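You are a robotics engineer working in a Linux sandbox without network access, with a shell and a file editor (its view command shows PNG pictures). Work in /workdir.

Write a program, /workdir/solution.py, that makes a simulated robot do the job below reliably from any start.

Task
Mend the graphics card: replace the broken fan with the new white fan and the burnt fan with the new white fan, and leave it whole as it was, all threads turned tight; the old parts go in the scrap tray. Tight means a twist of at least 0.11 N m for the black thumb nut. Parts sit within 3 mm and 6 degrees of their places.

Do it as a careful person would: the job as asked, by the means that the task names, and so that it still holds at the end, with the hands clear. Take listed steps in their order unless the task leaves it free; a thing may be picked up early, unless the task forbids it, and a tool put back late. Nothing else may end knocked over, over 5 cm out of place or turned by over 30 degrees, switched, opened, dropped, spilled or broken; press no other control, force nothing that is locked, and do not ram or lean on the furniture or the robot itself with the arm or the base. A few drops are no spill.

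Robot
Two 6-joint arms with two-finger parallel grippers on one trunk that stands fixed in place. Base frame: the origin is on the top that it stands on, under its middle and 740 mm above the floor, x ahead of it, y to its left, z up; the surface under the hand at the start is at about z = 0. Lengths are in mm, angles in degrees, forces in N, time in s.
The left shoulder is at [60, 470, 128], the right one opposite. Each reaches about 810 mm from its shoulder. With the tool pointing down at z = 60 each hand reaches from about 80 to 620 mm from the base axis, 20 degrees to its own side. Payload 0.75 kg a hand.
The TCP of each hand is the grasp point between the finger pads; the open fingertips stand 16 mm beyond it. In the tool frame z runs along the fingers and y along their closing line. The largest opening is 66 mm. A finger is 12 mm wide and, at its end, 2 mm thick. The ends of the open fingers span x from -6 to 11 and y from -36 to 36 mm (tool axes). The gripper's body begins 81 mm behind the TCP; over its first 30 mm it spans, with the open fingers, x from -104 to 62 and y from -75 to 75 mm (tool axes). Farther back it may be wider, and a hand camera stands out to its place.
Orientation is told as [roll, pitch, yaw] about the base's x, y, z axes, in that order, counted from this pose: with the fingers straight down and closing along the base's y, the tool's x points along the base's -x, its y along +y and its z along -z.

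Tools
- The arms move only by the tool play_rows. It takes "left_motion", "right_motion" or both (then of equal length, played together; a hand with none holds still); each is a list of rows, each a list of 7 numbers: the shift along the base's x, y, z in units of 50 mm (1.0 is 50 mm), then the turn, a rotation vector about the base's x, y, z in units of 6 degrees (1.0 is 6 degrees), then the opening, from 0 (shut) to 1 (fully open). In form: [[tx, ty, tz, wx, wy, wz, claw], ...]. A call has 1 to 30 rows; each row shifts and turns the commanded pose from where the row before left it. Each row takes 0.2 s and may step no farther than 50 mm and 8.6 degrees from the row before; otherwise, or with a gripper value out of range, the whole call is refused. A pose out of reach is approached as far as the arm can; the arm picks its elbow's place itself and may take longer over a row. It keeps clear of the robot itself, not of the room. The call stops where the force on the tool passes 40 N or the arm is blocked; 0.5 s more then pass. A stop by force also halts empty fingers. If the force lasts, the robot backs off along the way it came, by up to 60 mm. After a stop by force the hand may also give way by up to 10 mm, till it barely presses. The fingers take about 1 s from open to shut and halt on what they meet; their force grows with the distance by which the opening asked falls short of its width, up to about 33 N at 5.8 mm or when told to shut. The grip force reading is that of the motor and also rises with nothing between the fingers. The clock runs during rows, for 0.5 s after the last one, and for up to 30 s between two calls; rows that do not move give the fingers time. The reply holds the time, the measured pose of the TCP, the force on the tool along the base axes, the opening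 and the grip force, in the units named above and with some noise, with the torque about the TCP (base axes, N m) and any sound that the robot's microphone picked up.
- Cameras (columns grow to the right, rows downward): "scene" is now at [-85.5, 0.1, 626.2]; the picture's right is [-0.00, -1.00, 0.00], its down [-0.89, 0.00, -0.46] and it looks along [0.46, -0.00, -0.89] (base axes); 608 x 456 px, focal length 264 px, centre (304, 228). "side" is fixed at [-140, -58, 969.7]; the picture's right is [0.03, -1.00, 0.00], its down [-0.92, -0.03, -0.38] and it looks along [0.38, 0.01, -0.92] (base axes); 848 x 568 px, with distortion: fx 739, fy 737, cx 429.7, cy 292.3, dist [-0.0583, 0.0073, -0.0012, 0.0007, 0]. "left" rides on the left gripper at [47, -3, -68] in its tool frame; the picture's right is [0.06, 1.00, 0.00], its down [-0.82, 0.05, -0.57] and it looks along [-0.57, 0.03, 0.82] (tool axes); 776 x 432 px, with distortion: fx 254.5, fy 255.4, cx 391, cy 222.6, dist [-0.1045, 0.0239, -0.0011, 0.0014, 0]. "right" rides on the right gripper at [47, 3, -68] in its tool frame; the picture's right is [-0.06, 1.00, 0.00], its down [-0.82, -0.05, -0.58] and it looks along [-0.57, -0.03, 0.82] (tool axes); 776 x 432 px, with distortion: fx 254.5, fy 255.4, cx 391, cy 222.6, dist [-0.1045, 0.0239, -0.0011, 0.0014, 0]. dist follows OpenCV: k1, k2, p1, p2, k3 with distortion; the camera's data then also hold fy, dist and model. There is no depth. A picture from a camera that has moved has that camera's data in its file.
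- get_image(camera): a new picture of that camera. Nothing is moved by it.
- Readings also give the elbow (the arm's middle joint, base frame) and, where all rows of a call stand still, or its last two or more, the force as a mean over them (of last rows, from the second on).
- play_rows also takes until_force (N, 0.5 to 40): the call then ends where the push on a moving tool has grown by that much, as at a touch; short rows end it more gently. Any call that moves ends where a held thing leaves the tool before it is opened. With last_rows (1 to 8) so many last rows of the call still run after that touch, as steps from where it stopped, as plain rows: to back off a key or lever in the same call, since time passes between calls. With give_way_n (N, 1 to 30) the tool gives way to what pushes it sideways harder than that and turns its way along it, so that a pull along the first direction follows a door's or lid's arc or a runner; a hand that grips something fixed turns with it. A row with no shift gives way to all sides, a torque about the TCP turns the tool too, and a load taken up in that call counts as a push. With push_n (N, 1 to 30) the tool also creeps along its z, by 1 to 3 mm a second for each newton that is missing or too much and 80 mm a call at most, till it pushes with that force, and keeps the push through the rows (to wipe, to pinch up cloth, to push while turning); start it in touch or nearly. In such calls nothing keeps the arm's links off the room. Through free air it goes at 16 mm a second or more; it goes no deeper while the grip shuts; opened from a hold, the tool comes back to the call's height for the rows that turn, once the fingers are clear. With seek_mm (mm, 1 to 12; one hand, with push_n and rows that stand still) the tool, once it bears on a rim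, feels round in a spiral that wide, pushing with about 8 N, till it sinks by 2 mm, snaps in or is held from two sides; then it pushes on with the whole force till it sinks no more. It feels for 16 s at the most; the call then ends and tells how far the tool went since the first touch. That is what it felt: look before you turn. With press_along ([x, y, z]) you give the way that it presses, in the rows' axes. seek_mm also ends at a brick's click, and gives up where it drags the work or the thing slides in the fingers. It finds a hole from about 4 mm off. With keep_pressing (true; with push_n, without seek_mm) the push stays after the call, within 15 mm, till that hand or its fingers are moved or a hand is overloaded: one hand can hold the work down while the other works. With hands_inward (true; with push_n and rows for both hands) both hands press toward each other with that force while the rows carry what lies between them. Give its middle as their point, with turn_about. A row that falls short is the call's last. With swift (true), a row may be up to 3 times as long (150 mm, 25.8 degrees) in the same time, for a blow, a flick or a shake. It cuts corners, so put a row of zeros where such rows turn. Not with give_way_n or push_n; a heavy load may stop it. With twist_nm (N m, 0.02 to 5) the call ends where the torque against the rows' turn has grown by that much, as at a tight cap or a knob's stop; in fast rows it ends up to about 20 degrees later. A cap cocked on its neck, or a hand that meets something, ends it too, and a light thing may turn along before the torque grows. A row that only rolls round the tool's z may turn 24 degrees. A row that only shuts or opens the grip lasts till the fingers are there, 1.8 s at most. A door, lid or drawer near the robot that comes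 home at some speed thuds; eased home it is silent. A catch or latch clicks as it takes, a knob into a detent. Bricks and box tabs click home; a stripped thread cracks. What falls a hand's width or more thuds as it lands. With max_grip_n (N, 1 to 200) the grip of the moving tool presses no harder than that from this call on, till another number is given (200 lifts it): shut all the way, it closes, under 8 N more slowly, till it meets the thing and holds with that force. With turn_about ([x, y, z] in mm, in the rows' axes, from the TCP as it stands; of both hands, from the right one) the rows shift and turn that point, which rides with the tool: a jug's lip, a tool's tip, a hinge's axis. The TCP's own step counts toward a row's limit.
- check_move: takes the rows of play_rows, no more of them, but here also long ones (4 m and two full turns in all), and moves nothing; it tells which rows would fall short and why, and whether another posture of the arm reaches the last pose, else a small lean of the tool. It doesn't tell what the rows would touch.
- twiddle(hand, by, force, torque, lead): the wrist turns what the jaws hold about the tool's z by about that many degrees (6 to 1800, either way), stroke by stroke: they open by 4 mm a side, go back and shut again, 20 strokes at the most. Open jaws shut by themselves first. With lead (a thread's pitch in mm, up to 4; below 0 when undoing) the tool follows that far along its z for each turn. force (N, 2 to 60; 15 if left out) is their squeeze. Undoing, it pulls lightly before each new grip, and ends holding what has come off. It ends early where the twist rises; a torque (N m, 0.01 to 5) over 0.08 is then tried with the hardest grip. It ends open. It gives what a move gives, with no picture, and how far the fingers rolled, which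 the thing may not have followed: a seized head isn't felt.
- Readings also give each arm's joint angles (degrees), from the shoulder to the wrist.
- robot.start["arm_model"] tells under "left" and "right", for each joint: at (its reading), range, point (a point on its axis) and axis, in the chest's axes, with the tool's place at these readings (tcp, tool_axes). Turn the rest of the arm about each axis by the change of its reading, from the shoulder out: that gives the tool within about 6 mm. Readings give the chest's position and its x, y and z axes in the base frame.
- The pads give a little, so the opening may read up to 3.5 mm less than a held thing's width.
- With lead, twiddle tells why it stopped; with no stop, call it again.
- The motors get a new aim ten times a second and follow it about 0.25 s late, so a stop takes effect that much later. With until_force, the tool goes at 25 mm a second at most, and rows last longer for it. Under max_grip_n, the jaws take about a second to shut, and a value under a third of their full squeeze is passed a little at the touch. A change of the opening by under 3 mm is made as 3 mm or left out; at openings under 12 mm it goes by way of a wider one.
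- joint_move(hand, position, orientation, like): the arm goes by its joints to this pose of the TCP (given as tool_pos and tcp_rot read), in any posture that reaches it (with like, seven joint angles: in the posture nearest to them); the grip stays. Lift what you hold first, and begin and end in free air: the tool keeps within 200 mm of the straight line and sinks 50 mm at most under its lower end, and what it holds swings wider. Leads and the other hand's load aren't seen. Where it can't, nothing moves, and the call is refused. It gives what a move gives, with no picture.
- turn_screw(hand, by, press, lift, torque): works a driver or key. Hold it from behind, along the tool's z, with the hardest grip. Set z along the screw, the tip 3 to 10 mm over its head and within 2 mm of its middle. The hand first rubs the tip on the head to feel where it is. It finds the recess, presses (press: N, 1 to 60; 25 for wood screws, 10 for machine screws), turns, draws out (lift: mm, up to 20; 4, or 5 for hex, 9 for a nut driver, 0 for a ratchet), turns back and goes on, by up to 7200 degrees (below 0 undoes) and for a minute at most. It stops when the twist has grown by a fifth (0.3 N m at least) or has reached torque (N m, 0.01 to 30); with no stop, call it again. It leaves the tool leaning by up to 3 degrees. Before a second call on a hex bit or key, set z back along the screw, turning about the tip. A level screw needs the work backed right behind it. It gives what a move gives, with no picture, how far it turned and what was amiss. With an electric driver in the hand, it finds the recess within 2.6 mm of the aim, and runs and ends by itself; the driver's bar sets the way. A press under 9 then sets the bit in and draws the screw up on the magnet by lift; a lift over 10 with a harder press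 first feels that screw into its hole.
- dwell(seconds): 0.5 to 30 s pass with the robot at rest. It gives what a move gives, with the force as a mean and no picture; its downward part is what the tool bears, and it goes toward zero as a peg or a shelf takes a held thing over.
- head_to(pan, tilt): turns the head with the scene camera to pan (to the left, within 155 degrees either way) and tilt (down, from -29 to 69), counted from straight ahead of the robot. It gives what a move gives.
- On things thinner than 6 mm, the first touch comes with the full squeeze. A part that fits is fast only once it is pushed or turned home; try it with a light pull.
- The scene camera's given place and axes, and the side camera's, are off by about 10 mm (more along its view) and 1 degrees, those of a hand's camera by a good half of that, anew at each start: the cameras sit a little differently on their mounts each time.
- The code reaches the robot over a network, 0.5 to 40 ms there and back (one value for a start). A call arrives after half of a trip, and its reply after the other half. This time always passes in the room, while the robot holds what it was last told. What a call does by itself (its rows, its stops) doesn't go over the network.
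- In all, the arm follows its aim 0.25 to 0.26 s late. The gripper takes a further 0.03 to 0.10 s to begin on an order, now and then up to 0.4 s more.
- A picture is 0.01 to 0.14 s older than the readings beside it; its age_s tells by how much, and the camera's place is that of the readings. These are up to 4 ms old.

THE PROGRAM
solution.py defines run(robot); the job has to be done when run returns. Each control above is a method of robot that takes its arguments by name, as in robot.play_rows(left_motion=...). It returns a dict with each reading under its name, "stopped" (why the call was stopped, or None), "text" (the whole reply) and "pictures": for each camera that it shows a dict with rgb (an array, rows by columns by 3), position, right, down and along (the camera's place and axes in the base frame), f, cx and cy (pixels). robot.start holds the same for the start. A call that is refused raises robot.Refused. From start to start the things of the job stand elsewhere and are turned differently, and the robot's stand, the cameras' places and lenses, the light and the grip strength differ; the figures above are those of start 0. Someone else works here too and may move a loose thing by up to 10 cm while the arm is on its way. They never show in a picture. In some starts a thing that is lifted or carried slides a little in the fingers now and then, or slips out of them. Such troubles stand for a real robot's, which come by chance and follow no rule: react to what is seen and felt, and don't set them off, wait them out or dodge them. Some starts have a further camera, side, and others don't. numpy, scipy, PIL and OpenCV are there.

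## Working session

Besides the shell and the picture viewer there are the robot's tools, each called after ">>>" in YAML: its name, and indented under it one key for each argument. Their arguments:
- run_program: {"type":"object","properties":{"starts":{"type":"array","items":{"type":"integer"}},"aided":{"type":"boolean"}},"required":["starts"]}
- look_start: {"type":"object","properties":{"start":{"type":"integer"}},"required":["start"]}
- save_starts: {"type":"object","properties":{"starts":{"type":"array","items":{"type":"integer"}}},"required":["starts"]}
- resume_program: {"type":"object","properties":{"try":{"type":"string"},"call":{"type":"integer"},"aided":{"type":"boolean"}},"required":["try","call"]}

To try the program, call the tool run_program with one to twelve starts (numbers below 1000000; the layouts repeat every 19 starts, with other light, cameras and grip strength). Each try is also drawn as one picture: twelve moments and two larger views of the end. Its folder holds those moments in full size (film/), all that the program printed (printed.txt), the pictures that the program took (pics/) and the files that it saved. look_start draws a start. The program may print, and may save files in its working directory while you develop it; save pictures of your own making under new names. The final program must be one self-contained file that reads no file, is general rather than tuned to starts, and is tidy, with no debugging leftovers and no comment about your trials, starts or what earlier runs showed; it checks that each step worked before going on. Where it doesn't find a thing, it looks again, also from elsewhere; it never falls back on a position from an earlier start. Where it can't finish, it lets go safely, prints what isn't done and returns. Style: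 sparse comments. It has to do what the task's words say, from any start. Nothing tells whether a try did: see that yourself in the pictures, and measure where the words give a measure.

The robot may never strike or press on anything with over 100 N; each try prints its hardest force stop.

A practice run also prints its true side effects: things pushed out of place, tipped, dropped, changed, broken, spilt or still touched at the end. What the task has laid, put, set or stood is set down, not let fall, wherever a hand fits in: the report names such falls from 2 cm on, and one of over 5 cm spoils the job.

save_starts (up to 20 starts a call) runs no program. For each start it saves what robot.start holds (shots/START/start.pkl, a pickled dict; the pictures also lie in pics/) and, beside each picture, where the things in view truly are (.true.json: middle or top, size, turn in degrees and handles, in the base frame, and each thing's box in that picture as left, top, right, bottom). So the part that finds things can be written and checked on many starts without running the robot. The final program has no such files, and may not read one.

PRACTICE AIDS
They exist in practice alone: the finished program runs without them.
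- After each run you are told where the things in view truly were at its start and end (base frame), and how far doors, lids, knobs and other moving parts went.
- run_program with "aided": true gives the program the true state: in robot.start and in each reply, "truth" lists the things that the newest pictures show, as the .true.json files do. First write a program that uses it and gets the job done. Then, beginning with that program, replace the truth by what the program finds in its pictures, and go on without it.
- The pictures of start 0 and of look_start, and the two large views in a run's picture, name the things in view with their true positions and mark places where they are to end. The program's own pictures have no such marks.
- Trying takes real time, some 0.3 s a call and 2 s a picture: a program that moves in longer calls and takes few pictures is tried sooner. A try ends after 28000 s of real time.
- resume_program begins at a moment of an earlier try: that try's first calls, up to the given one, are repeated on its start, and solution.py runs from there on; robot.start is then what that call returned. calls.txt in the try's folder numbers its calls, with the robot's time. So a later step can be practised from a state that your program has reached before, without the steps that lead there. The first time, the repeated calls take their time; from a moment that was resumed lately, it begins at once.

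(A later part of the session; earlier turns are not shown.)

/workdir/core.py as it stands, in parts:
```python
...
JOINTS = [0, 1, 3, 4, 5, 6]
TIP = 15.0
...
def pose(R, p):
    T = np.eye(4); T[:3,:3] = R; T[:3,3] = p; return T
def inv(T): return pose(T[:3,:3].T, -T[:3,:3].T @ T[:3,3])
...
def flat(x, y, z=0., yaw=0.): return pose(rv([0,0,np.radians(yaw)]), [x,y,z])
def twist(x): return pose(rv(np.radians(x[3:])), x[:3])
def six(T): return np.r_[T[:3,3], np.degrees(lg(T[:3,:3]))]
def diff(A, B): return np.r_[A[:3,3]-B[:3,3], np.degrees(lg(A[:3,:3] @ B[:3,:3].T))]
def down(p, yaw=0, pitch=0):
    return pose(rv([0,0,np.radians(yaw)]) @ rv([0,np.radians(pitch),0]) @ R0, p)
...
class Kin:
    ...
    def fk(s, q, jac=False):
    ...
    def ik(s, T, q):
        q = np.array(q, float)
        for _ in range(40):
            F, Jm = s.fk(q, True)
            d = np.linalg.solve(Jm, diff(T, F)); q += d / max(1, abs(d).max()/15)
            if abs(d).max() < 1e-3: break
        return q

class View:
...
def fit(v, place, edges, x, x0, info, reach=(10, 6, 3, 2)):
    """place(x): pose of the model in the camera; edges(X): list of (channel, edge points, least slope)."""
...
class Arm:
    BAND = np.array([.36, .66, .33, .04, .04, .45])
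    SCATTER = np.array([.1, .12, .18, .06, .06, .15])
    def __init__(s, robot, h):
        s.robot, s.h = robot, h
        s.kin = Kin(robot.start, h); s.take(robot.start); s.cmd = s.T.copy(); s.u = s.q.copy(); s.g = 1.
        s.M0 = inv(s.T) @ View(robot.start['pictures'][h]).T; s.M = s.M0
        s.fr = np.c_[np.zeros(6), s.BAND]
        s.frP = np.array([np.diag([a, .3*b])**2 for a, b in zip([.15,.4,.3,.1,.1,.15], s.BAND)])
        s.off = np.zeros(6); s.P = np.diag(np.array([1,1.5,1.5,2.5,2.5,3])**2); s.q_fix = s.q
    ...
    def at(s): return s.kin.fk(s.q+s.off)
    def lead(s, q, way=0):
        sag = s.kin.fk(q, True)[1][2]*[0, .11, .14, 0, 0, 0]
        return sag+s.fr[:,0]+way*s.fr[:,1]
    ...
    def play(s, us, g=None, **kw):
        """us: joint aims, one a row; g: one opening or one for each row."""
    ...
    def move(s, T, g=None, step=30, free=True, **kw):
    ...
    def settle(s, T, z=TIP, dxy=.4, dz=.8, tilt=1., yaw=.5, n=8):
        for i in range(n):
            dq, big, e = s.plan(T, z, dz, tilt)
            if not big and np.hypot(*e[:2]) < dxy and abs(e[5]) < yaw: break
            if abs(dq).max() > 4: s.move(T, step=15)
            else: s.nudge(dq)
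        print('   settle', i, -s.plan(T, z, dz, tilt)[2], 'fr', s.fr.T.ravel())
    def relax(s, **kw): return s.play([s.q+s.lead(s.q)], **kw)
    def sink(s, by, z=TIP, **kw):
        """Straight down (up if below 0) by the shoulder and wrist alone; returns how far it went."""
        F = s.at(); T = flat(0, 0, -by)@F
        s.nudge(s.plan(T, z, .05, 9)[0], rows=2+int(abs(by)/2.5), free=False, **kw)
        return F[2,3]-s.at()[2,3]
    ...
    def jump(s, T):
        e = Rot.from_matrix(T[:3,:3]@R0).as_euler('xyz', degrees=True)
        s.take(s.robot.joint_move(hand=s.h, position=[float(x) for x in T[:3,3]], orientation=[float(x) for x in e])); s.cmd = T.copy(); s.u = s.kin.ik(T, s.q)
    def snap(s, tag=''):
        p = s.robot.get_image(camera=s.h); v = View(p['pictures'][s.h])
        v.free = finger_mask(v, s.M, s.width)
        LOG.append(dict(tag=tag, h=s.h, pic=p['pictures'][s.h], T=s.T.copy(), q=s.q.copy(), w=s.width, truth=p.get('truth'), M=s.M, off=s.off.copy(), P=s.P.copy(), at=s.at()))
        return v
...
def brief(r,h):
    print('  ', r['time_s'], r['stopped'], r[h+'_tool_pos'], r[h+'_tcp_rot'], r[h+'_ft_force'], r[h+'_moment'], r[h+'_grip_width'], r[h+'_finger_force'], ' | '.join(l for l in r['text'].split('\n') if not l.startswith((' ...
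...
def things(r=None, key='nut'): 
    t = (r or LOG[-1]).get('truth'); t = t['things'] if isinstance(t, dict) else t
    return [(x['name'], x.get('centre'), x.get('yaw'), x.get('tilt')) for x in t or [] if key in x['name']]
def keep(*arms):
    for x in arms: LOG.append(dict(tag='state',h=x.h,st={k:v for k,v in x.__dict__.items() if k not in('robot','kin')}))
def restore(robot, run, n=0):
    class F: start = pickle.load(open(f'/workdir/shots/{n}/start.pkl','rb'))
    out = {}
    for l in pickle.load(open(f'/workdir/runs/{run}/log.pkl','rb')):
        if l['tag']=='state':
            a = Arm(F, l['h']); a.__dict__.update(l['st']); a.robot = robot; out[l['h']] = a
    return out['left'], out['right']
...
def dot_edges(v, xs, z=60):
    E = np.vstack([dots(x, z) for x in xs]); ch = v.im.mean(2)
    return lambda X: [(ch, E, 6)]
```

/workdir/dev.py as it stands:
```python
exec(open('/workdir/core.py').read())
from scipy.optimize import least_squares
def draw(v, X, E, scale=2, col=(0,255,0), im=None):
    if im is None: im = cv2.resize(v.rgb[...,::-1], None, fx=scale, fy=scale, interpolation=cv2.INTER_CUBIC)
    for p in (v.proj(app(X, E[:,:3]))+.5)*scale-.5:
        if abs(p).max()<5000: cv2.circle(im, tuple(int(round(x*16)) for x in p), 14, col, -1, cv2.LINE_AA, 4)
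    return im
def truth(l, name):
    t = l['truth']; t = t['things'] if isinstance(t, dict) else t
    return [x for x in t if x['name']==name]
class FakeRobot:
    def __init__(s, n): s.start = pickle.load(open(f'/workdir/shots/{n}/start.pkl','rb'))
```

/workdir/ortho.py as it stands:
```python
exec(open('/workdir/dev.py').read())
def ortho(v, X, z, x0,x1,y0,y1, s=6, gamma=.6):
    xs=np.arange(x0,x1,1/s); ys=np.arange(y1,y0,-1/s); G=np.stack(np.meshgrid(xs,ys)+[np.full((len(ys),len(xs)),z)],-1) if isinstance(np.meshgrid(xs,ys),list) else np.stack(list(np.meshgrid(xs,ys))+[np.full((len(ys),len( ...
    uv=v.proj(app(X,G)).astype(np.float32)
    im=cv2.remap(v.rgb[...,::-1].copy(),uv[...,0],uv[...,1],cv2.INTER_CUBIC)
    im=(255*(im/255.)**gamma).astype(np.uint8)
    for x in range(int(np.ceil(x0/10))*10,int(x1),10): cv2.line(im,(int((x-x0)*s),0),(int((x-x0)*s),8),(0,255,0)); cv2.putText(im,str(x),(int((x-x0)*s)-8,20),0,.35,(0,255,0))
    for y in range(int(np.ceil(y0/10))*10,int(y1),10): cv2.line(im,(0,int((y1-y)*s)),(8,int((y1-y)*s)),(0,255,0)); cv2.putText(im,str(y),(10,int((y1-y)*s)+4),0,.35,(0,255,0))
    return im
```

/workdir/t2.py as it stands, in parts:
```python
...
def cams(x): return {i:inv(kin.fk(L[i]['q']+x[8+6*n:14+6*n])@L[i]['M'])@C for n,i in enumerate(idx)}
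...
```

```bash
cd /workdir && python - <<'E'
exec(open('/workdir/dev.py').read())
L=pickle.load(open('/workdir/runs/012_start0/log.pkl','rb'))
kin=Kin(FakeRobot(0).start,'left')
U=np.array([l['u'] for l in L]);Q=np.array([l['q'] for l in L]);JJ=np.array([l['j'] for l in L])[:,JOINTS]
for j,sl in ((3,slice(0,48)),(4,slice(48,96))):
    print('u',np.round(U[sl,j]-U[0,j],2)); print('q',np.round(Q[sl,j]-U[0,j],2)); print('j',np.round(JJ[sl,j],2))
for j in (3,4):
    sl=slice(96,156); pre=U[sl,j]-Q[95:155,j]; post=U[sl,j]-Q[sl,j]; mv=Q[sl,j]-Q[95:155,j]; o=np.argsort(pre)
    print(j,' '.join('%.2f:%.2f(%.2f)'%(pre[i],mv[i],post[i]) for i in o))
print((Q-Q[0])[::8].T)
print((U-Q)[156:,3:5].T)
E
```

```text
u [ 0.    0.04  0.08  0.12  0.16  0.2   0.24  0.28  0.32  0.36  0.4   0.44  0.4   0.36  0.32  0.28  0.24  0.2   0.16  0.12  0.08  0.04  0.   -0.04 -0.08 -0.12 -0.16 -0.2  -0.24 -0.28 -0.32 -0.36 -0.4
 -0.44 -0.48 -0.52 -0.48 -0.44 -0.4  -0.36 -0.32 -0.28 -0.24 -0.2  -0.16 -0.12 -0.08 -0.04]
q [ 0.21  0.21  0.21  0.21  0.21  0.21  0.21  0.21  0.21  0.21  0.21  0.6   0.6   0.6   0.6   0.6   0.6   0.34  0.34  0.34  0.34  0.34  0.34  0.34  0.27  0.27  0.27  0.27  0.27  0.07 -0.03 -0.03  0.04
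 -0.03 -0.03 -0.06 -0.06 -0.06 -0.06 -0.06 -0.06 -0.06 -0.06 -0.06 -0.06 -0.06 -0.06 -0.06]
j [-0.3 -0.3 -0.3 -0.3 -0.3 -0.2 -0.2 -0.2 -0.2 -0.2 -0.2  0.2  0.2  0.2  0.2  0.2  0.2 -0.1 -0.1 -0.1 -0.1 -0.1 -0.1 -0.1 -0.1 -0.1 -0.2 -0.2 -0.2 -0.4 -0.5 -0.5 -0.5 -0.5 -0.5 -0.5 -0.5 -0.5 -0.5
 -0.5 -0.5 -0.5 -0.5 -0.5 -0.5 -0.5 -0.5 -0.5]
u [ 0.04  0.08  0.12  0.16  0.2   0.24  0.28  0.32  0.36  0.4   0.44  0.48  0.44  0.4   0.36  0.32  0.28  0.24  0.2   0.16  0.12  0.08  0.04  0.   -0.04 -0.08 -0.12 -0.16 -0.2  -0.24 -0.28 -0.32 -0.36
 -0.4  -0.44 -0.48 -0.44 -0.4  -0.36 -0.32 -0.28 -0.24 -0.2  -0.16 -0.12 -0.08 -0.04  0.  ]
q [ 0.02  0.    0.    0.   -0.   -0.   -0.   -0.    0.67  0.68  0.57  0.6   0.61  0.63  0.66  0.67  0.69  0.71  0.72  0.3   0.3   0.3   0.3   0.3   0.3   0.32  0.33  0.35  0.38  0.27  0.27  0.32 -0.21
 -0.21 -0.21 -0.21 -0.21 -0.21 -0.21 -0.22 -0.22 -0.23 -0.25  0.32  0.18  0.21  0.22  0.22]
j [77.3 77.3 77.3 77.3 77.3 77.3 77.3 77.3 77.9 77.9 77.9 77.9 77.9 77.9 77.9 77.9 77.9 77.9 77.9 77.6 77.6 77.6 77.6 77.6 77.6 77.6 77.6 77.6 77.6 77.6 77.6 77.6 77.1 77.1 77.1 77.1 77.1 77.1 77.1
 77.1 77.1 77.1 77.1 77.6 77.6 77.6 77.6 77.6]
3 -0.85:-0.51(-0.34) -0.67:-0.36(-0.31) -0.67:-0.42(-0.24) -0.64:-0.34(-0.30) -0.60:-0.29(-0.31) -0.56:-0.00(-0.56) -0.54:-0.27(-0.27) -0.50:0.03(-0.53) -0.49:-0.03(-0.46) -0.47:-0.20(-0.28) -0.47:-0.00(-0.47) -0.42:-0.30(-0.12) -0.41:0.01(-0.43) -0.39:-0.09(-0.30) -0.38:-0.02(-0.36) -0.38:-0.09(-0.28) -0.37:-0.06(-0.32) -0.37:0.00(-0.37) -0.35:0.00(-0.35) -0.35:0.00(-0.35) -0.33:-0.00(-0.33) -0.32:-0.11(-0.20) -0.31:-0.05(-0.26) -0.29:0.00(-0.29) -0.29:0.00(-0.29) -0.28:-0.00(-0.28) -0.28:0.00(-0.28) -0.28:-0.10(-0.18) -0.27:-0.11(-0.16) -0.27:0.00(-0.27) -0.22:0.04(-0.26) -0.21:-0.03(-0.18) -0.19:0.00(-0.19) -0.18:0.01(-0.19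) -0.17:0.14(-0.31) -0.15:0.00(-0.15) -0.15:0.14(-0.29) -0.14:-0.00(-0.14) -0.14:0.00(-0.14) -0.14:0.03(-0.17) -0.12:-0.02(-0.10) -0.11:0.25(-0.36) -0.10:-0.04(-0.06) -0.10:0.00(-0.10) -0.08:-0.02(-0.06) -0.07:0.14(-0.22) -0.06:0.21(-0.27) -0.04:0.03(-0.07) 0.02:0.14(-0.12) 0.03:0.00(0.03) 0.06:0.00(0.06) 0.06:-0.00(0.06) 0.11:0.14(-0.03) 0.16:-0.03(0.19) 0.17:0.42(-0.26) 0.18:0.21(-0.04) 0.22:0.42(-0.21) 0.24:0.42(-0.19) 0.28:0.37(-0.09) 0.34:0.42(-0.08)
4 -1.11:-0.77(-0.34) -1.04:-0.43(-0.61) -0.91:-0.50(-0.41) -0.83:-0.50(-0.33) -0.76:-0.48(-0.27) -0.73:-0.06(-0.67) -0.73:-0.36(-0.37) -0.72:-0.43(-0.29) -0.69:-0.07(-0.62) -0.66:-0.48(-0.18) -0.61:0.03(-0.64) -0.59:0.02(-0.61) -0.52:0.12(-0.64) -0.51:0.03(-0.54) -0.50:0.00(-0.50) -0.49:-0.40(-0.09) -0.48:0.00(-0.48) -0.48:0.01(-0.49) -0.46:-0.18(-0.28) -0.46:0.24(-0.69) -0.44:-0.22(-0.22) -0.43:0.01(-0.45) -0.43:-0.02(-0.41) -0.38:0.14(-0.52) -0.37:-0.02(-0.35) -0.36:-0.25(-0.11) -0.36:0.03(-0.38) -0.35:0.00(-0.35) -0.34:0.00(-0.34) -0.32:-0.10(-0.22) -0.31:-0.13(-0.18) -0.28:-0.00(-0.28) -0.28:0.00(-0.28) -0.28:-0.01(-0.27) -0.27:-0.13(-0.14) -0.25:0.00(-0.25) -0.25:-0.00(-0.25) -0.23:0.13(-0.36) -0.23:0.01(-0.24) -0.19:0.23(-0.42) -0.18:-0.00(-0.18) -0.18:0.02(-0.20) -0.16:0.00(-0.16) -0.13:0.18(-0.31) -0.12:-0.03(-0.09) -0.11:-0.01(-0.10) -0.08:0.38(-0.46) -0.07:0.04(-0.12) -0.07:-0.05(-0.02) 0.01:0.40(-0.39) 0.01:-0.01(0.02) 0.03:0.17(-0.13) 0.04:0.44(-0.39) 0.05:0.32(-0.27) 0.06:0.42(-0.35) 0.08:0.30(-0.22) 0.14:0.44(-0.29) 0.14:0.36(-0.22) 0.18:0.32(-0.14) 0.28:0.54(-0.25)
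[[ 0.    0.02  0.06  0.05  0.01  0.05  0.06  0.05  0.09  0.13  0.11  0.09  0.08  0.04  0.05  0.05  0.08  0.08  0.08  0.07  0.06  0.04  0.06  0.07  0.09  0.07  0.05]
 [ 0.    0.02  0.04 -0.06 -0.05 -0.12 -0.16 -0.13 -0.15 -0.2  -0.2  -0.21 -0.16 -0.15 -0.18 -0.17 -0.16 -0.19 -0.19 -0.2  -0.2  -0.21 -0.23 -0.22 -0.18 -0.13 -0.07]
 [ 0.   -0.07 -0.25 -0.02  0.17  0.35  0.35  0.31  0.21  0.27  0.2   0.22  0.11  0.01  0.03  0.06  0.    0.02  0.04  0.14  0.15  0.15  0.17  0.11 -0.02 -0.02 -0.1 ]
 [ 0.    0.    0.4   0.06 -0.17 -0.27 -0.27 -0.24 -0.21 -0.1   0.08  0.08  0.03  0.28  0.06 -0.22 -0.24 -0.13 -0.25  0.05 -0.21 -0.08  0.03 -0.42  0.22  0.16 -0.2 ]
 [ 0.    0.05  0.32 -0.11 -0.28 -0.41 -0.38  0.27  0.3  -0.1  -0.61 -0.62 -0.04 -0.09 -0.05  0.15 -0.12  0.24  0.29 -0.45 -0.32 -0.38 -0.03  0.09 -0.16 -0.01  0.12]
 [ 0.    0.02  0.08  0.14  0.05  0.11  0.12  0.1   0.13  0.15  0.09  0.17  0.07  0.08  0.03  0.09  0.13  0.1   0.13  0.06  0.1   0.06  0.06  0.06  0.14  0.14  0.09]]
[[-0.49 -0.49 -0.08 -0.08 -0.21 -0.21 -0.23 -0.23 -0.43 -0.43 -0.11 -0.11  0.05  0.05 -0.32 -0.32  0.05  0.08 -0.24 -0.24 -0.24 -0.24 -0.09 -0.15 -0.37 -0.37 -0.24 -0.15  0.11  0.11 -0.24 -0.14
  -0.09 -0.09  0.01  0.01 -0.15 -0.18 -0.24 -0.24 -0.58 -0.58 -0.42 -0.42 -0.21 -0.21 -0.15 -0.15 -0.14 -0.04 -0.43 -0.43 -0.18 -0.11 -0.14 -0.11 -0.36 -0.36 -0.18 -0.18]
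 [-0.49 -0.52 -0.33 -0.3  -0.26 -0.26 -0.52 -0.56 -0.24 -0.22 -0.03 -0.    0.02  0.02 -0.08 -0.05  0.11 -0.02 -0.21 -0.21 -0.3  -0.31 -0.45 -0.27  0.04  0.04 -0.28 -0.27 -0.26 -0.27 -0.75 -0.77
  -0.58 -0.61 -0.44 -0.45 -0.5  -0.39 -0.44 -0.44 -0.19 -0.17 -0.08 -0.05 -0.52 -0.55 -0.12 -0.12 -0.36 -0.34 -0.32 -0.31 -0.74 -0.56 -0.19 -0.3  -0.22 -0.19 -0.31 -0.34]]
```

```bash
cd /workdir && cp core.py solution.py && cat >> solution.py <<'E'
def main(robot):
    C=flat(241,-37,0,-85); Ci=inv(C)
    a,b=restore(robot,'011_start0')
    G=C@down([-57.8,0.1,66.2],0,1)
    a.move(flat(0,0,30)@G); a.snap('h')
    for dx,dy,yw in ((1.2,0,0),(0,1.5,0),(-1.5,1,0),(1.5,-1.5,0),(0,-1,.8),(-1,0,-1.5)):
        a.jump(a.T)
        a.settle(flat(0,0,8)@G@flat(-dx,dy,0,yw),dxy=.6,n=5); p0=diff(Ci@a.at(),Ci@G); t=a.r['time_s']
        a.play([a.u],push_n=8,seek_mm=3); p1=diff(Ci@a.at(),Ci@G); brief(a.r,'left')
        print('TRY',dx,dy,yw,p0,p1,a.r['time_s']-t,things(a.r,'broken'))
        a.play([a.u]*2); print('   then',diff(Ci@a.at(),Ci@G), a.r['left_ft_force'])
        a.cmd=a.T.copy(); a.u=a.q.copy(); a.play([a.kin.ik(flat(0,0,k)@a.T,a.q) for k in (5,10,15,20,30)]); print('   up',diff(Ci@a.at(),Ci@G))
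    a.snap('end'); keep(a,b)
E
```

```text
(no output)
```

>>> resume_program:
  try: "011_start0"
  call: 415
  aided: true

```text
start 0: the program ran to its end; ended at 658 s after 56 calls; force stops 0; side effects: vga broken is still touched; picture: runs/013_start0/film.png
truly, at the start (base frame, mm): clamped graphics card middle [241.0, -37.0, 36.0], turned -85.0 degrees; white fan middle [219.0, 310.0, 10.0], turned -85.0 degrees; white fan middle [241.0, -37.0, 54.0], turned -85.0 degrees; white fan middle [239.0, 243.0, 10.0], turned -173.0 degrees; red shroud middle [241.0, -37.0, 59.0], turned -85.0 degrees; black thumb nut middle [232.0, 62.0, 72.0], turned -85.0 degrees; black thumb nut middle [250.0, -135.0, 72.0], turned -85.0 degrees; broken fan middle [236.0, 21.0, 54.0], turned -85.0 degrees; burnt fan middle [246.0, -95.0, 54.0], turned -85.0 degrees; vga scrap top [248.0, -337.0, 4.0], turned -79.0 degrees; graphics card leaflet middle [475.0, -76.0, 133.0], turned -89.0 degrees; scrap tray middle [248.0, -337.0, 14.0], turned -79.0 degrees; spares tray middle [223.0, 268.0, 6.0], turned -85.0 degrees
truly, at the end (base frame, mm): clamped graphics card middle [240.0, -35.0, 36.0], turned -84.0 degrees; white fan middle [219.0, 310.0, 10.0], turned -85.0 degrees; white fan middle [241.0, -35.0, 54.0], turned -84.0 degrees; white fan middle [239.0, 243.0, 10.0], turned -173.0 degrees; red shroud middle [124.0, 170.0, 5.0], turned -90.0 degrees; black thumb nut middle [343.0, 232.0, 9.0], turned 6.0 degrees; black thumb nut middle [112.0, -214.0, 9.0], turned 21.0 degrees; broken fan middle [226.0, 25.0, 68.0], turned -82.0 degrees; burnt fan middle [246.0, -92.0, 54.0], turned -84.0 degrees; vga scrap top [248.0, -337.0,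 4.0], turned -79.0 degrees; scrap tray middle [248.0, -337.0, 14.0], turned -79.0 degrees; spares tray middle [223.0, 268.0, 6.0], turned -85.0 degrees; graphics card leaflet middle [475.0, -76.0, 133.0], turned -89.0 degrees; yellow cloth middle [293.0, -687.0, 18.0], its own corners [[178.0, -702.0, 2.0], [280.0, -682.0, 1.0], [345.0, -609.0, 6.0], [255.0, -739.0, 2.0]], 22% lying open
 0.13  0.58  0.36] fr [-0.14 -0.35 -0.02  0.06 -0.09 -0.08  0.34  0.74  0.42  0.1   0.06  0.34]
STOPPED stopped in row 1 (left hand): it sank and bears again, or is held from two sides; the commanded pose is now the measured one
   579.2 stopped in row 1 (left hand): it sank and bears again, or is held from two sides; the commanded pose is now the measured one [237.2, 28.8, 65.8] [-0.3, 0.5, -84.7] [1.8, -2.5, 3.1] [0.15, 0.02, 0.03] 48.8 32.3 the left tool went since the first touch: [-3.5, 4.2, -5.1] | stopped in row 1 (left hand): it sank and bears again, or is held from two sides; the commanded pose is now the measured one
TRY -1.5 1 0 [-1.7   1.12  7.62 -0.56  0.18  0.36] [-2.96 -0.83 -0.18 -0.35 -1.52 -0.03] 7.5 [('broken fan', [234.0, 23.0, 54.0], -85.0, 0)]
   then [-2.96 -0.83 -0.18 -0.35 -1.52 -0.13] [0.8, -1.5, 2.7]
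   up [-5.37 -1.66 19.17 -0.66 -0.32 -0.14]
   settle 4 [ 0.4  -0.93  0.77 -0.24  0.25 -0.05] fr [ 0.02 -0.28  0.05 -0.01  0.05  0.09  0.34  0.74  0.42  0.1   0.06  0.34]
   604.7 None [238.4, 24.3, 69.0] [0.0, 0.2, -81.4] [-1.0, -2.6, 6.2] [-0.42, 0.12, 0.15] 48.8 32.6 the left tool went since the first touch: [0.0, 3.7, -1.9]
TRY 1.5 -1.5 0 [ 2.41 -1.11  8.74 -0.27 -0.22 -0.05] [ 1.62 -0.08  3.04 -0.06 -1.82  3.26] 17.5 [('broken fan', [236.0, 19.0, 58.0], -81.0, 4)]
   then [ 1.31 -0.15  3.04 -0.16 -1.72  3.16] [-0.6, -2.6, 6.2]
   up [-9.24  2.15 11.15 -0.86  1.46  3.47]
   settle 4 [ 0.43 -0.22  0.35 -0.38 -0.49 -0.06] fr [-0.02 -0.17  0.05  0.02  0.13 -0.02  0.34  0.75  0.42  0.1   0.06  0.35]
   630.2 None [235.9, 29.3, 68.3] [1.7, 0.0, -85.1] [1.5, 4.0, 11.0] [-0.05, 0.11, 0.17] 48.8 32.9 the left tool went since the first touch: [-1.2, 4.3, -1.4]
TRY 0 -1 0.8 [ 0.15 -0.71  8.36  0.44 -0.42 -0.86] [-3.58 -2.17  2.36  1.63 -2.02 -0.45] 17.5 [('broken fan', [234.0, 23.0, 57.0], -85.0, 6)]
   then [-3.58 -2.17  2.26  1.63 -2.02 -0.45] [2.1, 4.7, 12.0]
   up [ -8.31 -12.98   7.88   0.53   0.98  -0.87]
   settle 4 [ 0.78  0.31 -0.59  0.06  0.22  0.15] fr [ 0.06 -0.21  0.08  0.16 -0.03  0.01  0.33  0.74  0.42  0.1   0.06  0.35]
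   655.7 None [237.8, 28.6, 67.0] [0.0, 0.1, -81.7] [4.5, -1.5, 10.0] [0.39, 0.26, -0.25] 48.8 32.8 the left tool went since the first touch: [-2.6, 3.9, -4.6]
TRY -1 0 -1.5 [-1.22  0.86  7.42 -0.19  0.08  1.65] [-2.71 -0.26  1.05 -0.05 -1.92  2.97] 17.5 [('broken fan', [235.0, 23.0, 57.0], -82.0, 6)]
   then [-2.61 -0.27  1.06  0.05 -2.01  3.07] [4.5, -2.2, 10.6]
   up [-5.08 -9.47 12.57 -0.71 -0.33  2.37]
```

```bash
cd /workdir && cut -c1-420 runs/013_start0/printed.txt
```

```text
   settle 4 [ 0.54 -0.01 -1.25 -0.01 -0.14 -0.06] fr [-0.24 -0.22  0.01  0.02 -0.14 -0.02  0.33  0.74  0.39  0.1   0.06  0.36]
   539.0 None [238.4, 27.6, 67.2] [0.4, -1.2, -84.6] [6.2, -16.4, 7.6] [0.13, 0.13, -0.39] 48.8 33.4 the left tool went since the first touch: [-1.4, 5.0, -3.4]
TRY 1.2 0 0 [ 1.26  0.5   6.73  0.13 -0.02 -0.06] [-1.65  0.27  1.33  0.35 -3.22  0.08] 18.0 [('broken fan', [236.0, 21.0, 55.0], -85.0, 3)]
   then [-1.66  0.16  1.33  0.35 -3.22  0.08] [6.3, -16.5, 6.8]
   up [-16.93  -5.28   8.18  -0.97   1.08   0.39]
   settle 4 [ 0.83 -0.65 -0.35 -0.39 -0.37 -0.06] fr [-0.24 -0.26 -0.22  0.09 -0.16  0.12  0.33  0.74  0.41  0.1   0.06  0.35]
   564.7 None [242.6, 21.1, 70.9] [0.3, 0.5, -84.8] [-6.2, 9.8, 11.7] [0.27, -0.28, 0.19] 48.8 33.1 the left tool went since the first touch: [0.7, -1.5, -0.1]
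TRY 0 1.5 0 [ 0.61  2.19  7.65  0.34 -0.42 -0.06] [ 5.18  3.8   4.92  0.25 -1.52 -0.15] 17.600000000000023 [('broken fan', [240.0, 15.0, 59.0], -85.0, 1)]
   then [ 5.29  3.89  4.92  0.24 -1.52 -0.05] [-7.0, 9.6, 11.0]
   up [ 3.26  6.06 16.31 -0.06  0.28 -0.07]
   settle 4 [-0.05  0.24 -0.41  0.13  0.58  0.36] fr [-0.14 -0.35 -0.02  0.06 -0.09 -0.08  0.34  0.74  0.42  0.1   0.06  0.34]
STOPPED stopped in row 1 (left hand): it sank and bears again, or is held from two sides; the commanded pose is now the measured one
   579.2 stopped in row 1 (left hand): it sank and bears again, or is held from two sides; the commanded pose is now the measured one [237.2, 28.8, 65.8] [-0.3, 0.5, -84.7] [1.8, -2.5, 3.1] [0.15, 0.02, 0.03] 48.8 32.3 the left tool went since the first touch: [-3.5, 4.2, -5.1] | stopped in row 1 (left hand): it sank and bears again, or is held from two sides; the commanded pose is now the measured one
TRY -1.5 1 0 [-1.7   1.12  7.62 -0.56  0.18  0.36] [-2.96 -0.83 -0.18 -0.35 -1.52 -0.03] 7.5 [('broken fan', [234.0, 23.0, 54.0], -85.0, 0)]
   then [-2.96 -0.83 -0.18 -0.35 -1.52 -0.13] [0.8, -1.5, 2.7]
   up [-5.37 -1.66 19.17 -0.66 -0.32 -0.14]
   settle 4 [ 0.4  -0.93  0.77 -0.24  0.25 -0.05] fr [ 0.02 -0.28  0.05 -0.01  0.05  0.09  0.34  0.74  0.42  0.1   0.06  0.34]
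   604.7 None [238.4, 24.3, 69.0] [0.0, 0.2, -81.4] [-1.0, -2.6, 6.2] [-0.42, 0.12, 0.15] 48.8 32.6 the left tool went since the first touch: [0.0, 3.7, -1.9]
TRY 1.5 -1.5 0 [ 2.41 -1.11  8.74 -0.27 -0.22 -0.05] [ 1.62 -0.08  3.04 -0.06 -1.82  3.26] 17.5 [('broken fan', [236.0, 19.0, 58.0], -81.0, 4)]
   then [ 1.31 -0.15  3.04 -0.16 -1.72  3.16] [-0.6, -2.6, 6.2]
   up [-9.24  2.15 11.15 -0.86  1.46  3.47]
   settle 4 [ 0.43 -0.22  0.35 -0.38 -0.49 -0.06] fr [-0.02 -0.17  0.05  0.02  0.13 -0.02  0.34  0.75  0.42  0.1   0.06  0.35]
   630.2 None [235.9, 29.3, 68.3] [1.7, 0.0, -85.1] [1.5, 4.0, 11.0] [-0.05, 0.11, 0.17] 48.8 32.9 the left tool went since the first touch: [-1.2, 4.3, -1.4]
TRY 0 -1 0.8 [ 0.15 -0.71  8.36  0.44 -0.42 -0.86] [-3.58 -2.17  2.36  1.63 -2.02 -0.45] 17.5 [('broken fan', [234.0, 23.0, 57.0], -85.0, 6)]
   then [-3.58 -2.17  2.26  1.63 -2.02 -0.45] [2.1, 4.7, 12.0]
   up [ -8.31 -12.98   7.88   0.53   0.98  -0.87]
   settle 4 [ 0.78  0.31 -0.59  0.06  0.22  0.15] fr [ 0.06 -0.21  0.08  0.16 -0.03  0.01  0.33  0.74  0.42  0.1   0.06  0.35]
   655.7 None [237.8, 28.6, 67.0] [0.0, 0.1, -81.7] [4.5, -1.5, 10.0] [0.39, 0.26, -0.25] 48.8 32.8 the left tool went since the first touch: [-2.6, 3.9, -4.6]
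TRY -1 0 -1.5 [-1.22  0.86  7.42 -0.19  0.08  1.65] [-2.71 -0.26  1.05 -0.05 -1.92  2.97] 17.5 [('broken fan', [235.0, 23.0, 57.0], -82.0, 6)]
   then [-2.61 -0.27  1.06  0.05 -2.01  3.07] [4.5, -2.2, 10.6]
   up [-5.08 -9.47 12.57 -0.71 -0.33  2.37]
```

```bash
cd /workdir && python - <<'E'
exec(open('/workdir/ortho.py').read())
L=pickle.load(open('/workdir/runs/010_start0/log.pkl','rb')); cams=pickle.load(open('cams10.pkl','rb'))
L2=pickle.load(open('/workdir/runs/011_start0/log.pkl','rb'))
C=flat(241,-37,0,-85)
def vert(v,X,P,s=14,z0=44,z1=80):
    c=inv(X)[:3,3]; d=np.array([P[0]-c[0],P[1]-c[1],0]); d/=np.linalg.norm(d); r=np.cross(d,[0,0,1])
    T=pose(np.c_[r,[0,0,1],np.cross(r,[0,0,1])],[P[0],P[1],0])
    print('elev',np.degrees(np.arctan2(c[2]-70,np.hypot(P[0]-c[0],P[1]-c[1]))))
    return ortho(v,X@T,0,-10,10,z0,z1,s,.7)
ims=[vert(View(L[i]['pic']),cams[i],P) for i,P in ((28,(99,0)),(28,(-99,0)),(25,(99,0)),(23,(99,0)),(27,(99,0)))]
A=np.hstack(ims)
ims=[]
for i in (7,5):
    l=L2[i]; ims.append(ortho(View(l['pic']),inv(l['at']@l['M'])@C,52.5,-92,-22,-35,35,10,.5))
B=np.hstack(ims)
ims=[]
for i in (16,17,20,22):
    l=L[i]; S=flat(124,170,-54,-90)
    ims.append(ortho(View(l['pic']),inv(l['at']@l['M'])@(S if i<19 else S),63,85,112.5,-12,12,12.73,.8)[:,:350])
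D=np.hstack(ims); print(A.shape,B.shape,D.shape)
cv2.imwrite('v/a.png',np.vstack([A,B,D]))
E
```

```text
elev 47.7001244986721
elev 49.33629855424117
elev 36.94972338988417
elev 32.2373698606299
elev 56.44058385452105
(504, 1400, 3) (700, 1400, 3) (306, 1400, 3)
```

View /workdir/v/a.png

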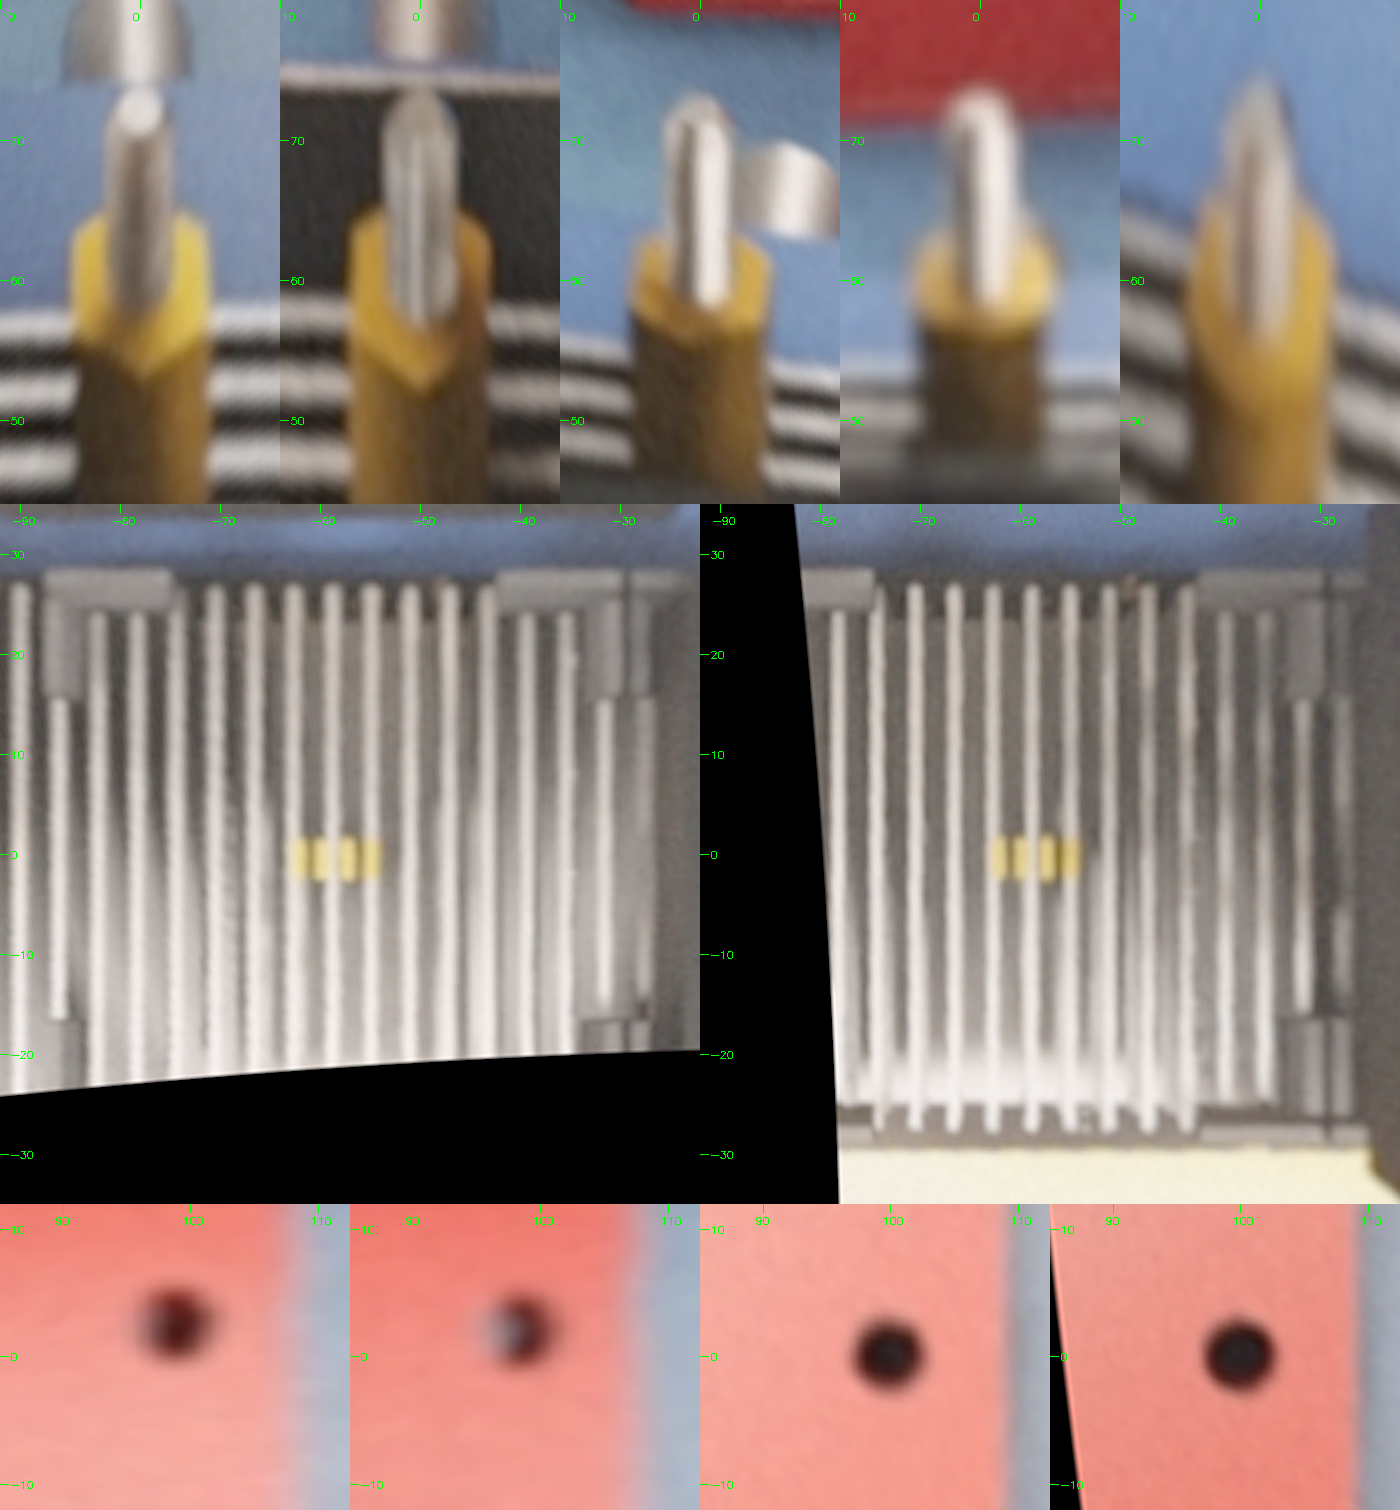

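```bash
cd /workdir && python - <<'E'
s=open('core.py').read()
s=s.replace("BAND = np.array([.36, .66, .33, .04, .04, .45])","BAND = np.array([.36, .66, .33, .06, .06, .45])")
open('core.py','w').write(s)
E
cp core.py solution.py && cat >> solution.py <<'E'
def inhand(a,v,H,edges,sig=(2,1,2,1,4,1),reach=(8,5,3,2)):
    x,q=fit(v,lambda x: inv(a.M)@H@twist(x),edges,np.zeros(6),np.zeros(6),np.diag(1/np.array(sig,float)**2),reach)
    print('   inhand',x,q['n'],q['share']); return H@twist(x)
def lean(a, shift, press, rows=3):
    """wrist shifts the tip sideways while the shoulder bears down"""
    F,Jm=a.kin.fk(a.q+a.off,True); Jm[:3]+=np.radians(np.cross(Jm[3:].T,F[:3,2]*TIP).T)
    dq=np.zeros(6); dq[1]=-press/Jm[2,1]
    dq[3:]=np.linalg.solve(Jm[[0,1,5],3:],np.r_[shift[:2],0])
    way=np.sign(dq)*[0,1,0,1,1,0]; way[2]=.4*np.sign(dq[1])
    base=a.q+a.lead(a.q,way)
    return a.play([a.u+(base+dq-a.u)*k for k in np.arange(1,rows+1)/rows])
def main(robot):
    C=flat(241,-37,0,-85); Ci=inv(C)
    a,b=restore(robot,'011_start0'); a.fr[3:5,1]=.06; a.frP[3:5,1,1]=1e-6; a.frP[3:5,0,1]=0; a.frP[3:5,1,0]=0
    S=C@flat(-58,0,48); H=inv(C@down([-57.8,0.1,66.2],0,1))@S
    a.move(flat(0,0,30)@S@inv(H)); a.jump(a.T)
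    for dx,dy,yw in ((0,0,0),(.7,.7,0),(-.7,-.7,0),(.7,-.7,.4),(-.7,.7,-.4),(0,0,.7),(0,0,-.7),(1.2,0,0)):
        t=a.r['time_s']
        v=a.snap('h'); H=inhand(a,v,H,dot_edges(v,(0,),12))
        rel=lambda: six(inv(S)@a.at()@H)
        P=S@twist(np.array([1+dx,1+dy,4.5+.0,2,-2,yw]))
        a.settle(flat(0,0,3)@P@inv(H),dxy=.6,dz=1.2,tilt=.5,yaw=.3,n=6); print('hover',rel())
        a.sink(rel()[2]-4.5+2); print('touch',rel())
        d=C[:3,:3]@[-1,-1,0]
        lean(a,d*3,2.5); print('slide',rel(),a.r['left_ft_force'])
        for k in range(3):
            lean(a,d*1.5,4); print('press',rel(),a.r['left_ft_force'])
            if rel()[2]<1.8: break
        print('TRY',dx,dy,yw,a.r['time_s']-t,things(a.r,'broken'),things(a.r,'clamp'))
        a.relax(); a.sink(-12); a.move(flat(0,0,20)@S@inv(H),step=8)
    a.snap('end'); keep(a,b)
E
```

```text
(no output)
```

>>> resume_program:
  try: "011_start0"
  call: 415
  aided: true

```text
start 0: the program ran to its end; ended at 605 s after 91 calls; force stops 0; side effects: vga broken is still touched; picture: runs/014_start0/film.png
truly, at the start (base frame, mm): clamped graphics card middle [241.0, -37.0, 36.0], turned -85.0 degrees; white fan middle [219.0, 310.0, 10.0], turned -85.0 degrees; white fan middle [241.0, -37.0, 54.0], turned -85.0 degrees; white fan middle [239.0, 243.0, 10.0], turned -173.0 degrees; red shroud middle [241.0, -37.0, 59.0], turned -85.0 degrees; black thumb nut middle [232.0, 62.0, 72.0], turned -85.0 degrees; black thumb nut middle [250.0, -135.0, 72.0], turned -85.0 degrees; broken fan middle [236.0, 21.0, 54.0], turned -85.0 degrees; burnt fan middle [246.0, -95.0, 54.0], turned -85.0 degrees; vga scrap top [248.0, -337.0, 4.0], turned -79.0 degrees; graphics card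 leaflet middle [475.0, -76.0, 133.0], turned -89.0 degrees; scrap tray middle [248.0, -337.0, 14.0], turned -79.0 degrees; spares tray middle [223.0, 268.0, 6.0], turned -85.0 degrees
truly, at the end (base frame, mm): clamped graphics card middle [241.0, -37.0, 36.0], turned -85.0 degrees; white fan middle [219.0, 310.0, 10.0], turned -85.0 degrees; white fan middle [241.0, -37.0, 54.0], turned -85.0 degrees; white fan middle [239.0, 243.0, 10.0], turned -173.0 degrees; red shroud middle [124.0, 170.0, 5.0], turned -90.0 degrees; black thumb nut middle [343.0, 232.0, 9.0], turned 6.0 degrees; black thumb nut middle [112.0, -214.0, 9.0], turned 21.0 degrees; broken fan middle [236.0, 20.0, 73.0], turned -85.0 degrees; burnt fan middle [246.0, -95.0, 54.0], turned -85.0 degrees; vga scrap top [248.0, -337.0, 4.0], turned -79.0 degrees; scrap tray middle [248.0, -337.0, 14.0], turned -79.0 degrees; graphics card leaflet middle [475.0, -76.0, 133.0], turned -89.0 degrees; spares tray middle [223.0, 268.0, 6.0], turned -85.0 degrees; yellow cloth middle [293.0, -687.0, 18.0], its own corners [[178.0, -702.0, 2.0], [280.0, -682.0, 1.0], [345.0, -609.0, 6.0], [255.0, -739.0, 2.0]], 22% lying open
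94 -1.86  0.27]
touch [ 2.66  0.36  4.9   1.94 -1.96 -0.02]
slide [-0.   -0.16  3.44  1.44 -1.26  0.18] [0.7, 1.3, 2.2]
press [-0.65 -0.45  0.91  1.34 -0.86  0.17] [-1.3, 3.3, 3.3]
TRY 0.7 -0.7 0.4 6.600000000000023 [('broken fan', [235.0, 21.0, 55.0], -85.0, 2)] [('clamped graphics card', [241.0, -37.0, 36.0], -85.0, 0)]
   inhand [ 0.03 -0.01 -0.05  0.02 -0.18  0.05] 36 0.9
   settle 3 [-0.18  0.07  0.26 -0.25 -0.08  0.02] fr [-0.04 -0.13 -0.02 -0.04 -0.02 -0.06  0.35  0.74  0.4   0.06  0.06  0.36]
hover [ 0.23  1.53  7.77  2.06 -2.25 -0.37]
touch [ 1.51  1.95  4.97  2.16 -2.35 -0.37]
slide [-0.36 -0.09  2.72  1.56 -1.75 -0.27] [0.8, -1.9, 1.6]
press [-0.39 -0.11  1.21  1.46 -1.65 -0.17] [0.2, 1.2, 4.1]
TRY -0.7 0.7 -0.4 6.5 [('broken fan', [235.0, 21.0, 55.0], -85.0, 2)] [('clamped graphics card', [241.0, -37.0, 36.0], -85.0, 0)]
   inhand [-0.04  0.01  0.06  0.    0.25 -0.06] 36 0.9
   settle 1 [-0.2  -0.08  0.1   0.2   0.16  0.07] fr [-0.05 -0.12 -0.09 -0.03  0.07 -0.01  0.35  0.74  0.42  0.06  0.06  0.36]
hover [ 1.05  0.78  7.6   1.86 -1.78  0.77]
touch [ 1.15  1.97  4.9   2.16 -1.78  0.87]
slide [-0.26  0.65  3.45  1.75 -1.18  0.97] [2.0, -3.9, 2.7]
press [-0.33  0.15  2.04  1.75 -1.08  0.87] [0.8, -2.0, 2.3]
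press [-0.25 -0.06  1.34  1.75 -1.08  0.87] [1.7, -2.2, 5.5]
TRY 0 0 0.7 5.800000000000068 [('broken fan', [235.0, 21.0, 55.0], -84.0, 2)] [('clamped graphics card', [241.0, -37.0, 36.0], -85.0, 0)]
   inhand [-0.02  0.01  0.04  0.    0.03 -0.02] 35 0.875
   settle 1 [-0.5   0.2   0.46  0.11  0.14 -0.14] fr [-0.03 -0.07 -0.15 -0.07  0.1   0.13  0.35  0.74  0.42  0.06  0.06  0.36]
hover [ 0.75  0.51  7.96  1.86 -1.88 -0.84]
touch [-0.01  0.14  3.52  1.77 -1.47 -0.65]
slide [-0.36 -0.08  2.01  1.57 -1.37 -0.44] [0.4, 0.4, 0.2]
press [-0.48 -0.    1.1   1.47 -1.27 -0.44] [0.5, -1.2, 5.5]
TRY 0 0 -0.7 4.600000000000023 [('broken fan', [235.0, 21.0, 55.0], -85.0, 2)] [('clamped graphics card', [241.0, -37.0, 36.0], -85.0, 0)]
   inhand [ 0.03 -0.02 -0.05 -0.03 -0.01  0.02] 35 0.875
   settle 5 [-0.24  0.5   0.03 -0.16 -0.15 -0.02] fr [-0.25  0.17 -0.48  0.17  0.22 -0.1   0.36  0.74  0.43  0.06  0.06  0.36]
hover [ 1.69  0.81  7.53  2.13 -2.17 -0.02]
touch [ 2.42  1.02  4.83  2.04 -2.17  0.08]
slide [-0.4  -0.16  1.95  1.34 -1.17  0.28] [-1.6, 4.3, 1.6]
press [-0.54 -0.04  0.83  1.04 -0.97  0.28] [-1.1, 3.9, 4.1]
TRY 1.2 0 0 9.299999999999955 [('broken fan', [235.0, 21.0, 55.0], -85.0, 2)] [('clamped graphics card', [241.0, -37.0, 36.0], -85.0, 0)]
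```

```bash
cd /workdir && cut -c1-150 runs/014_start0/printed.txt | grep -v settle
```

```text
   inhand [ 0.29  0.14  0.01  0.07 -0.08  0.01] 36 0.9
hover [ 0.88  1.69  6.87  1.8  -1.9  -0.05]
touch [ 0.87  1.05  4.15  1.7  -1.7  -0.05]
slide [-0.81 -0.38  0.89  1.2  -0.9  -0.05] [-0.6, 3.4, 0.8]
press [-0.78 -0.43  0.79  1.   -1.   -0.05] [-0.4, 3.0, 5.4]
TRY 0 0 0 9.300000000000068 [('broken fan', [235.0, 21.0, 55.0], -85.0, 1)] [('clamped graphics card', [241.0, -37.0, 36.0], -85.0, 0)]
   inhand [-0.02 -0.01 -0.    0.02 -0.07  0.  ] 36 0.9
hover [ 1.18  1.5   7.78  1.62 -2.07  0.05]
touch [ 3.46  1.14  4.59  1.42 -2.37  0.06]
slide [ 2.72 -0.13  4.46  1.03 -1.97  0.16] [-1.8, 5.3, 4.3]
press [ 2.61 -0.32  4.34  0.73 -1.66  0.46] [-1.2, 6.1, 5.2]
press [ 2.55 -0.43  4.32  0.33 -1.46  0.67] [-1.6, 6.4, 5.8]
press [ 2.45 -0.52  4.3   0.03 -1.17  0.87] [-0.9, 5.0, 5.4]
TRY 0.7 0.7 0 10.700000000000045 [('broken fan', [235.0, 18.0, 59.0], -84.0, 1)] [('clamped graphics card', [241.0, -37.0, 36.0], -85.0, 0)]
   inhand [ 0.04  0.03  0.01 -0.01 -0.03  0.03] 36 0.9
hover [ 0.13  0.67  7.27  2.21 -1.79  0.07]
touch [-0.42 -0.06  1.71  2.   -1.19  0.06]
slide [-0.48 -0.42  1.2   1.81 -1.09  0.07] [1.5, -0.4, 1.6]
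press [-0.51 -0.42  1.2   1.8  -0.99  0.06] [-0.6, 2.9, 5.3]
TRY -0.7 -0.7 0 7.2999999999999545 [('broken fan', [235.0, 21.0, 55.0], -85.0, 2)] [('clamped graphics card', [241.0, -37.0, 36.0], -85.0, 0)]
   inhand [-0.02  0.    0.02  0.03  0.03 -0.  ] 36 0.9
hover [ 1.81  0.23  8.49  1.94 -1.86  0.27]
touch [ 2.66  0.36  4.9   1.94 -1.96 -0.02]
slide [-0.   -0.16  3.44  1.44 -1.26  0.18] [0.7, 1.3, 2.2]
press [-0.65 -0.45  0.91  1.34 -0.86  0.17] [-1.3, 3.3, 3.3]
TRY 0.7 -0.7 0.4 6.600000000000023 [('broken fan', [235.0, 21.0, 55.0], -85.0, 2)] [('clamped graphics card', [241.0, -37.0, 36.0], -85.0, 0)]
   inhand [ 0.03 -0.01 -0.05  0.02 -0.18  0.05] 36 0.9
hover [ 0.23  1.53  7.77  2.06 -2.25 -0.37]
touch [ 1.51  1.95  4.97  2.16 -2.35 -0.37]
slide [-0.36 -0.09  2.72  1.56 -1.75 -0.27] [0.8, -1.9, 1.6]
press [-0.39 -0.11  1.21  1.46 -1.65 -0.17] [0.2, 1.2, 4.1]
TRY -0.7 0.7 -0.4 6.5 [('broken fan', [235.0, 21.0, 55.0], -85.0, 2)] [('clamped graphics card', [241.0, -37.0, 36.0], -85.0, 0)]
   inhand [-0.04  0.01  0.06  0.    0.25 -0.06] 36 0.9
hover [ 1.05  0.78  7.6   1.86 -1.78  0.77]
touch [ 1.15  1.97  4.9   2.16 -1.78  0.87]
slide [-0.26  0.65  3.45  1.75 -1.18  0.97] [2.0, -3.9, 2.7]
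press [-0.33  0.15  2.04  1.75 -1.08  0.87] [0.8, -2.0, 2.3]
press [-0.25 -0.06  1.34  1.75 -1.08  0.87] [1.7, -2.2, 5.5]
TRY 0 0 0.7 5.800000000000068 [('broken fan', [235.0, 21.0, 55.0], -84.0, 2)] [('clamped graphics card', [241.0, -37.0, 36.0], -85.0, 0)]
   inhand [-0.02  0.01  0.04  0.    0.03 -0.02] 35 0.875
hover [ 0.75  0.51  7.96  1.86 -1.88 -0.84]
touch [-0.01  0.14  3.52  1.77 -1.47 -0.65]
slide [-0.36 -0.08  2.01  1.57 -1.37 -0.44] [0.4, 0.4, 0.2]
press [-0.48 -0.    1.1   1.47 -1.27 -0.44] [0.5, -1.2, 5.5]
TRY 0 0 -0.7 4.600000000000023 [('broken fan', [235.0, 21.0, 55.0], -85.0, 2)] [('clamped graphics card', [241.0, -37.0, 36.0], -85.0, 0)]
   inhand [ 0.03 -0.02 -0.05 -0.03 -0.01  0.02] 35 0.875
hover [ 1.69  0.81  7.53  2.13 -2.17 -0.02]
touch [ 2.42  1.02  4.83  2.04 -2.17  0.08]
slide [-0.4  -0.16  1.95  1.34 -1.17  0.28] [-1.6, 4.3, 1.6]
press [-0.54 -0.04  0.83  1.04 -0.97  0.28] [-1.1, 3.9, 4.1]
TRY 1.2 0 0 9.299999999999955 [('broken fan', [235.0, 21.0, 55.0], -85.0, 2)] [('clamped graphics card', [241.0, -37.0, 36.0], -85.0, 0)]
```

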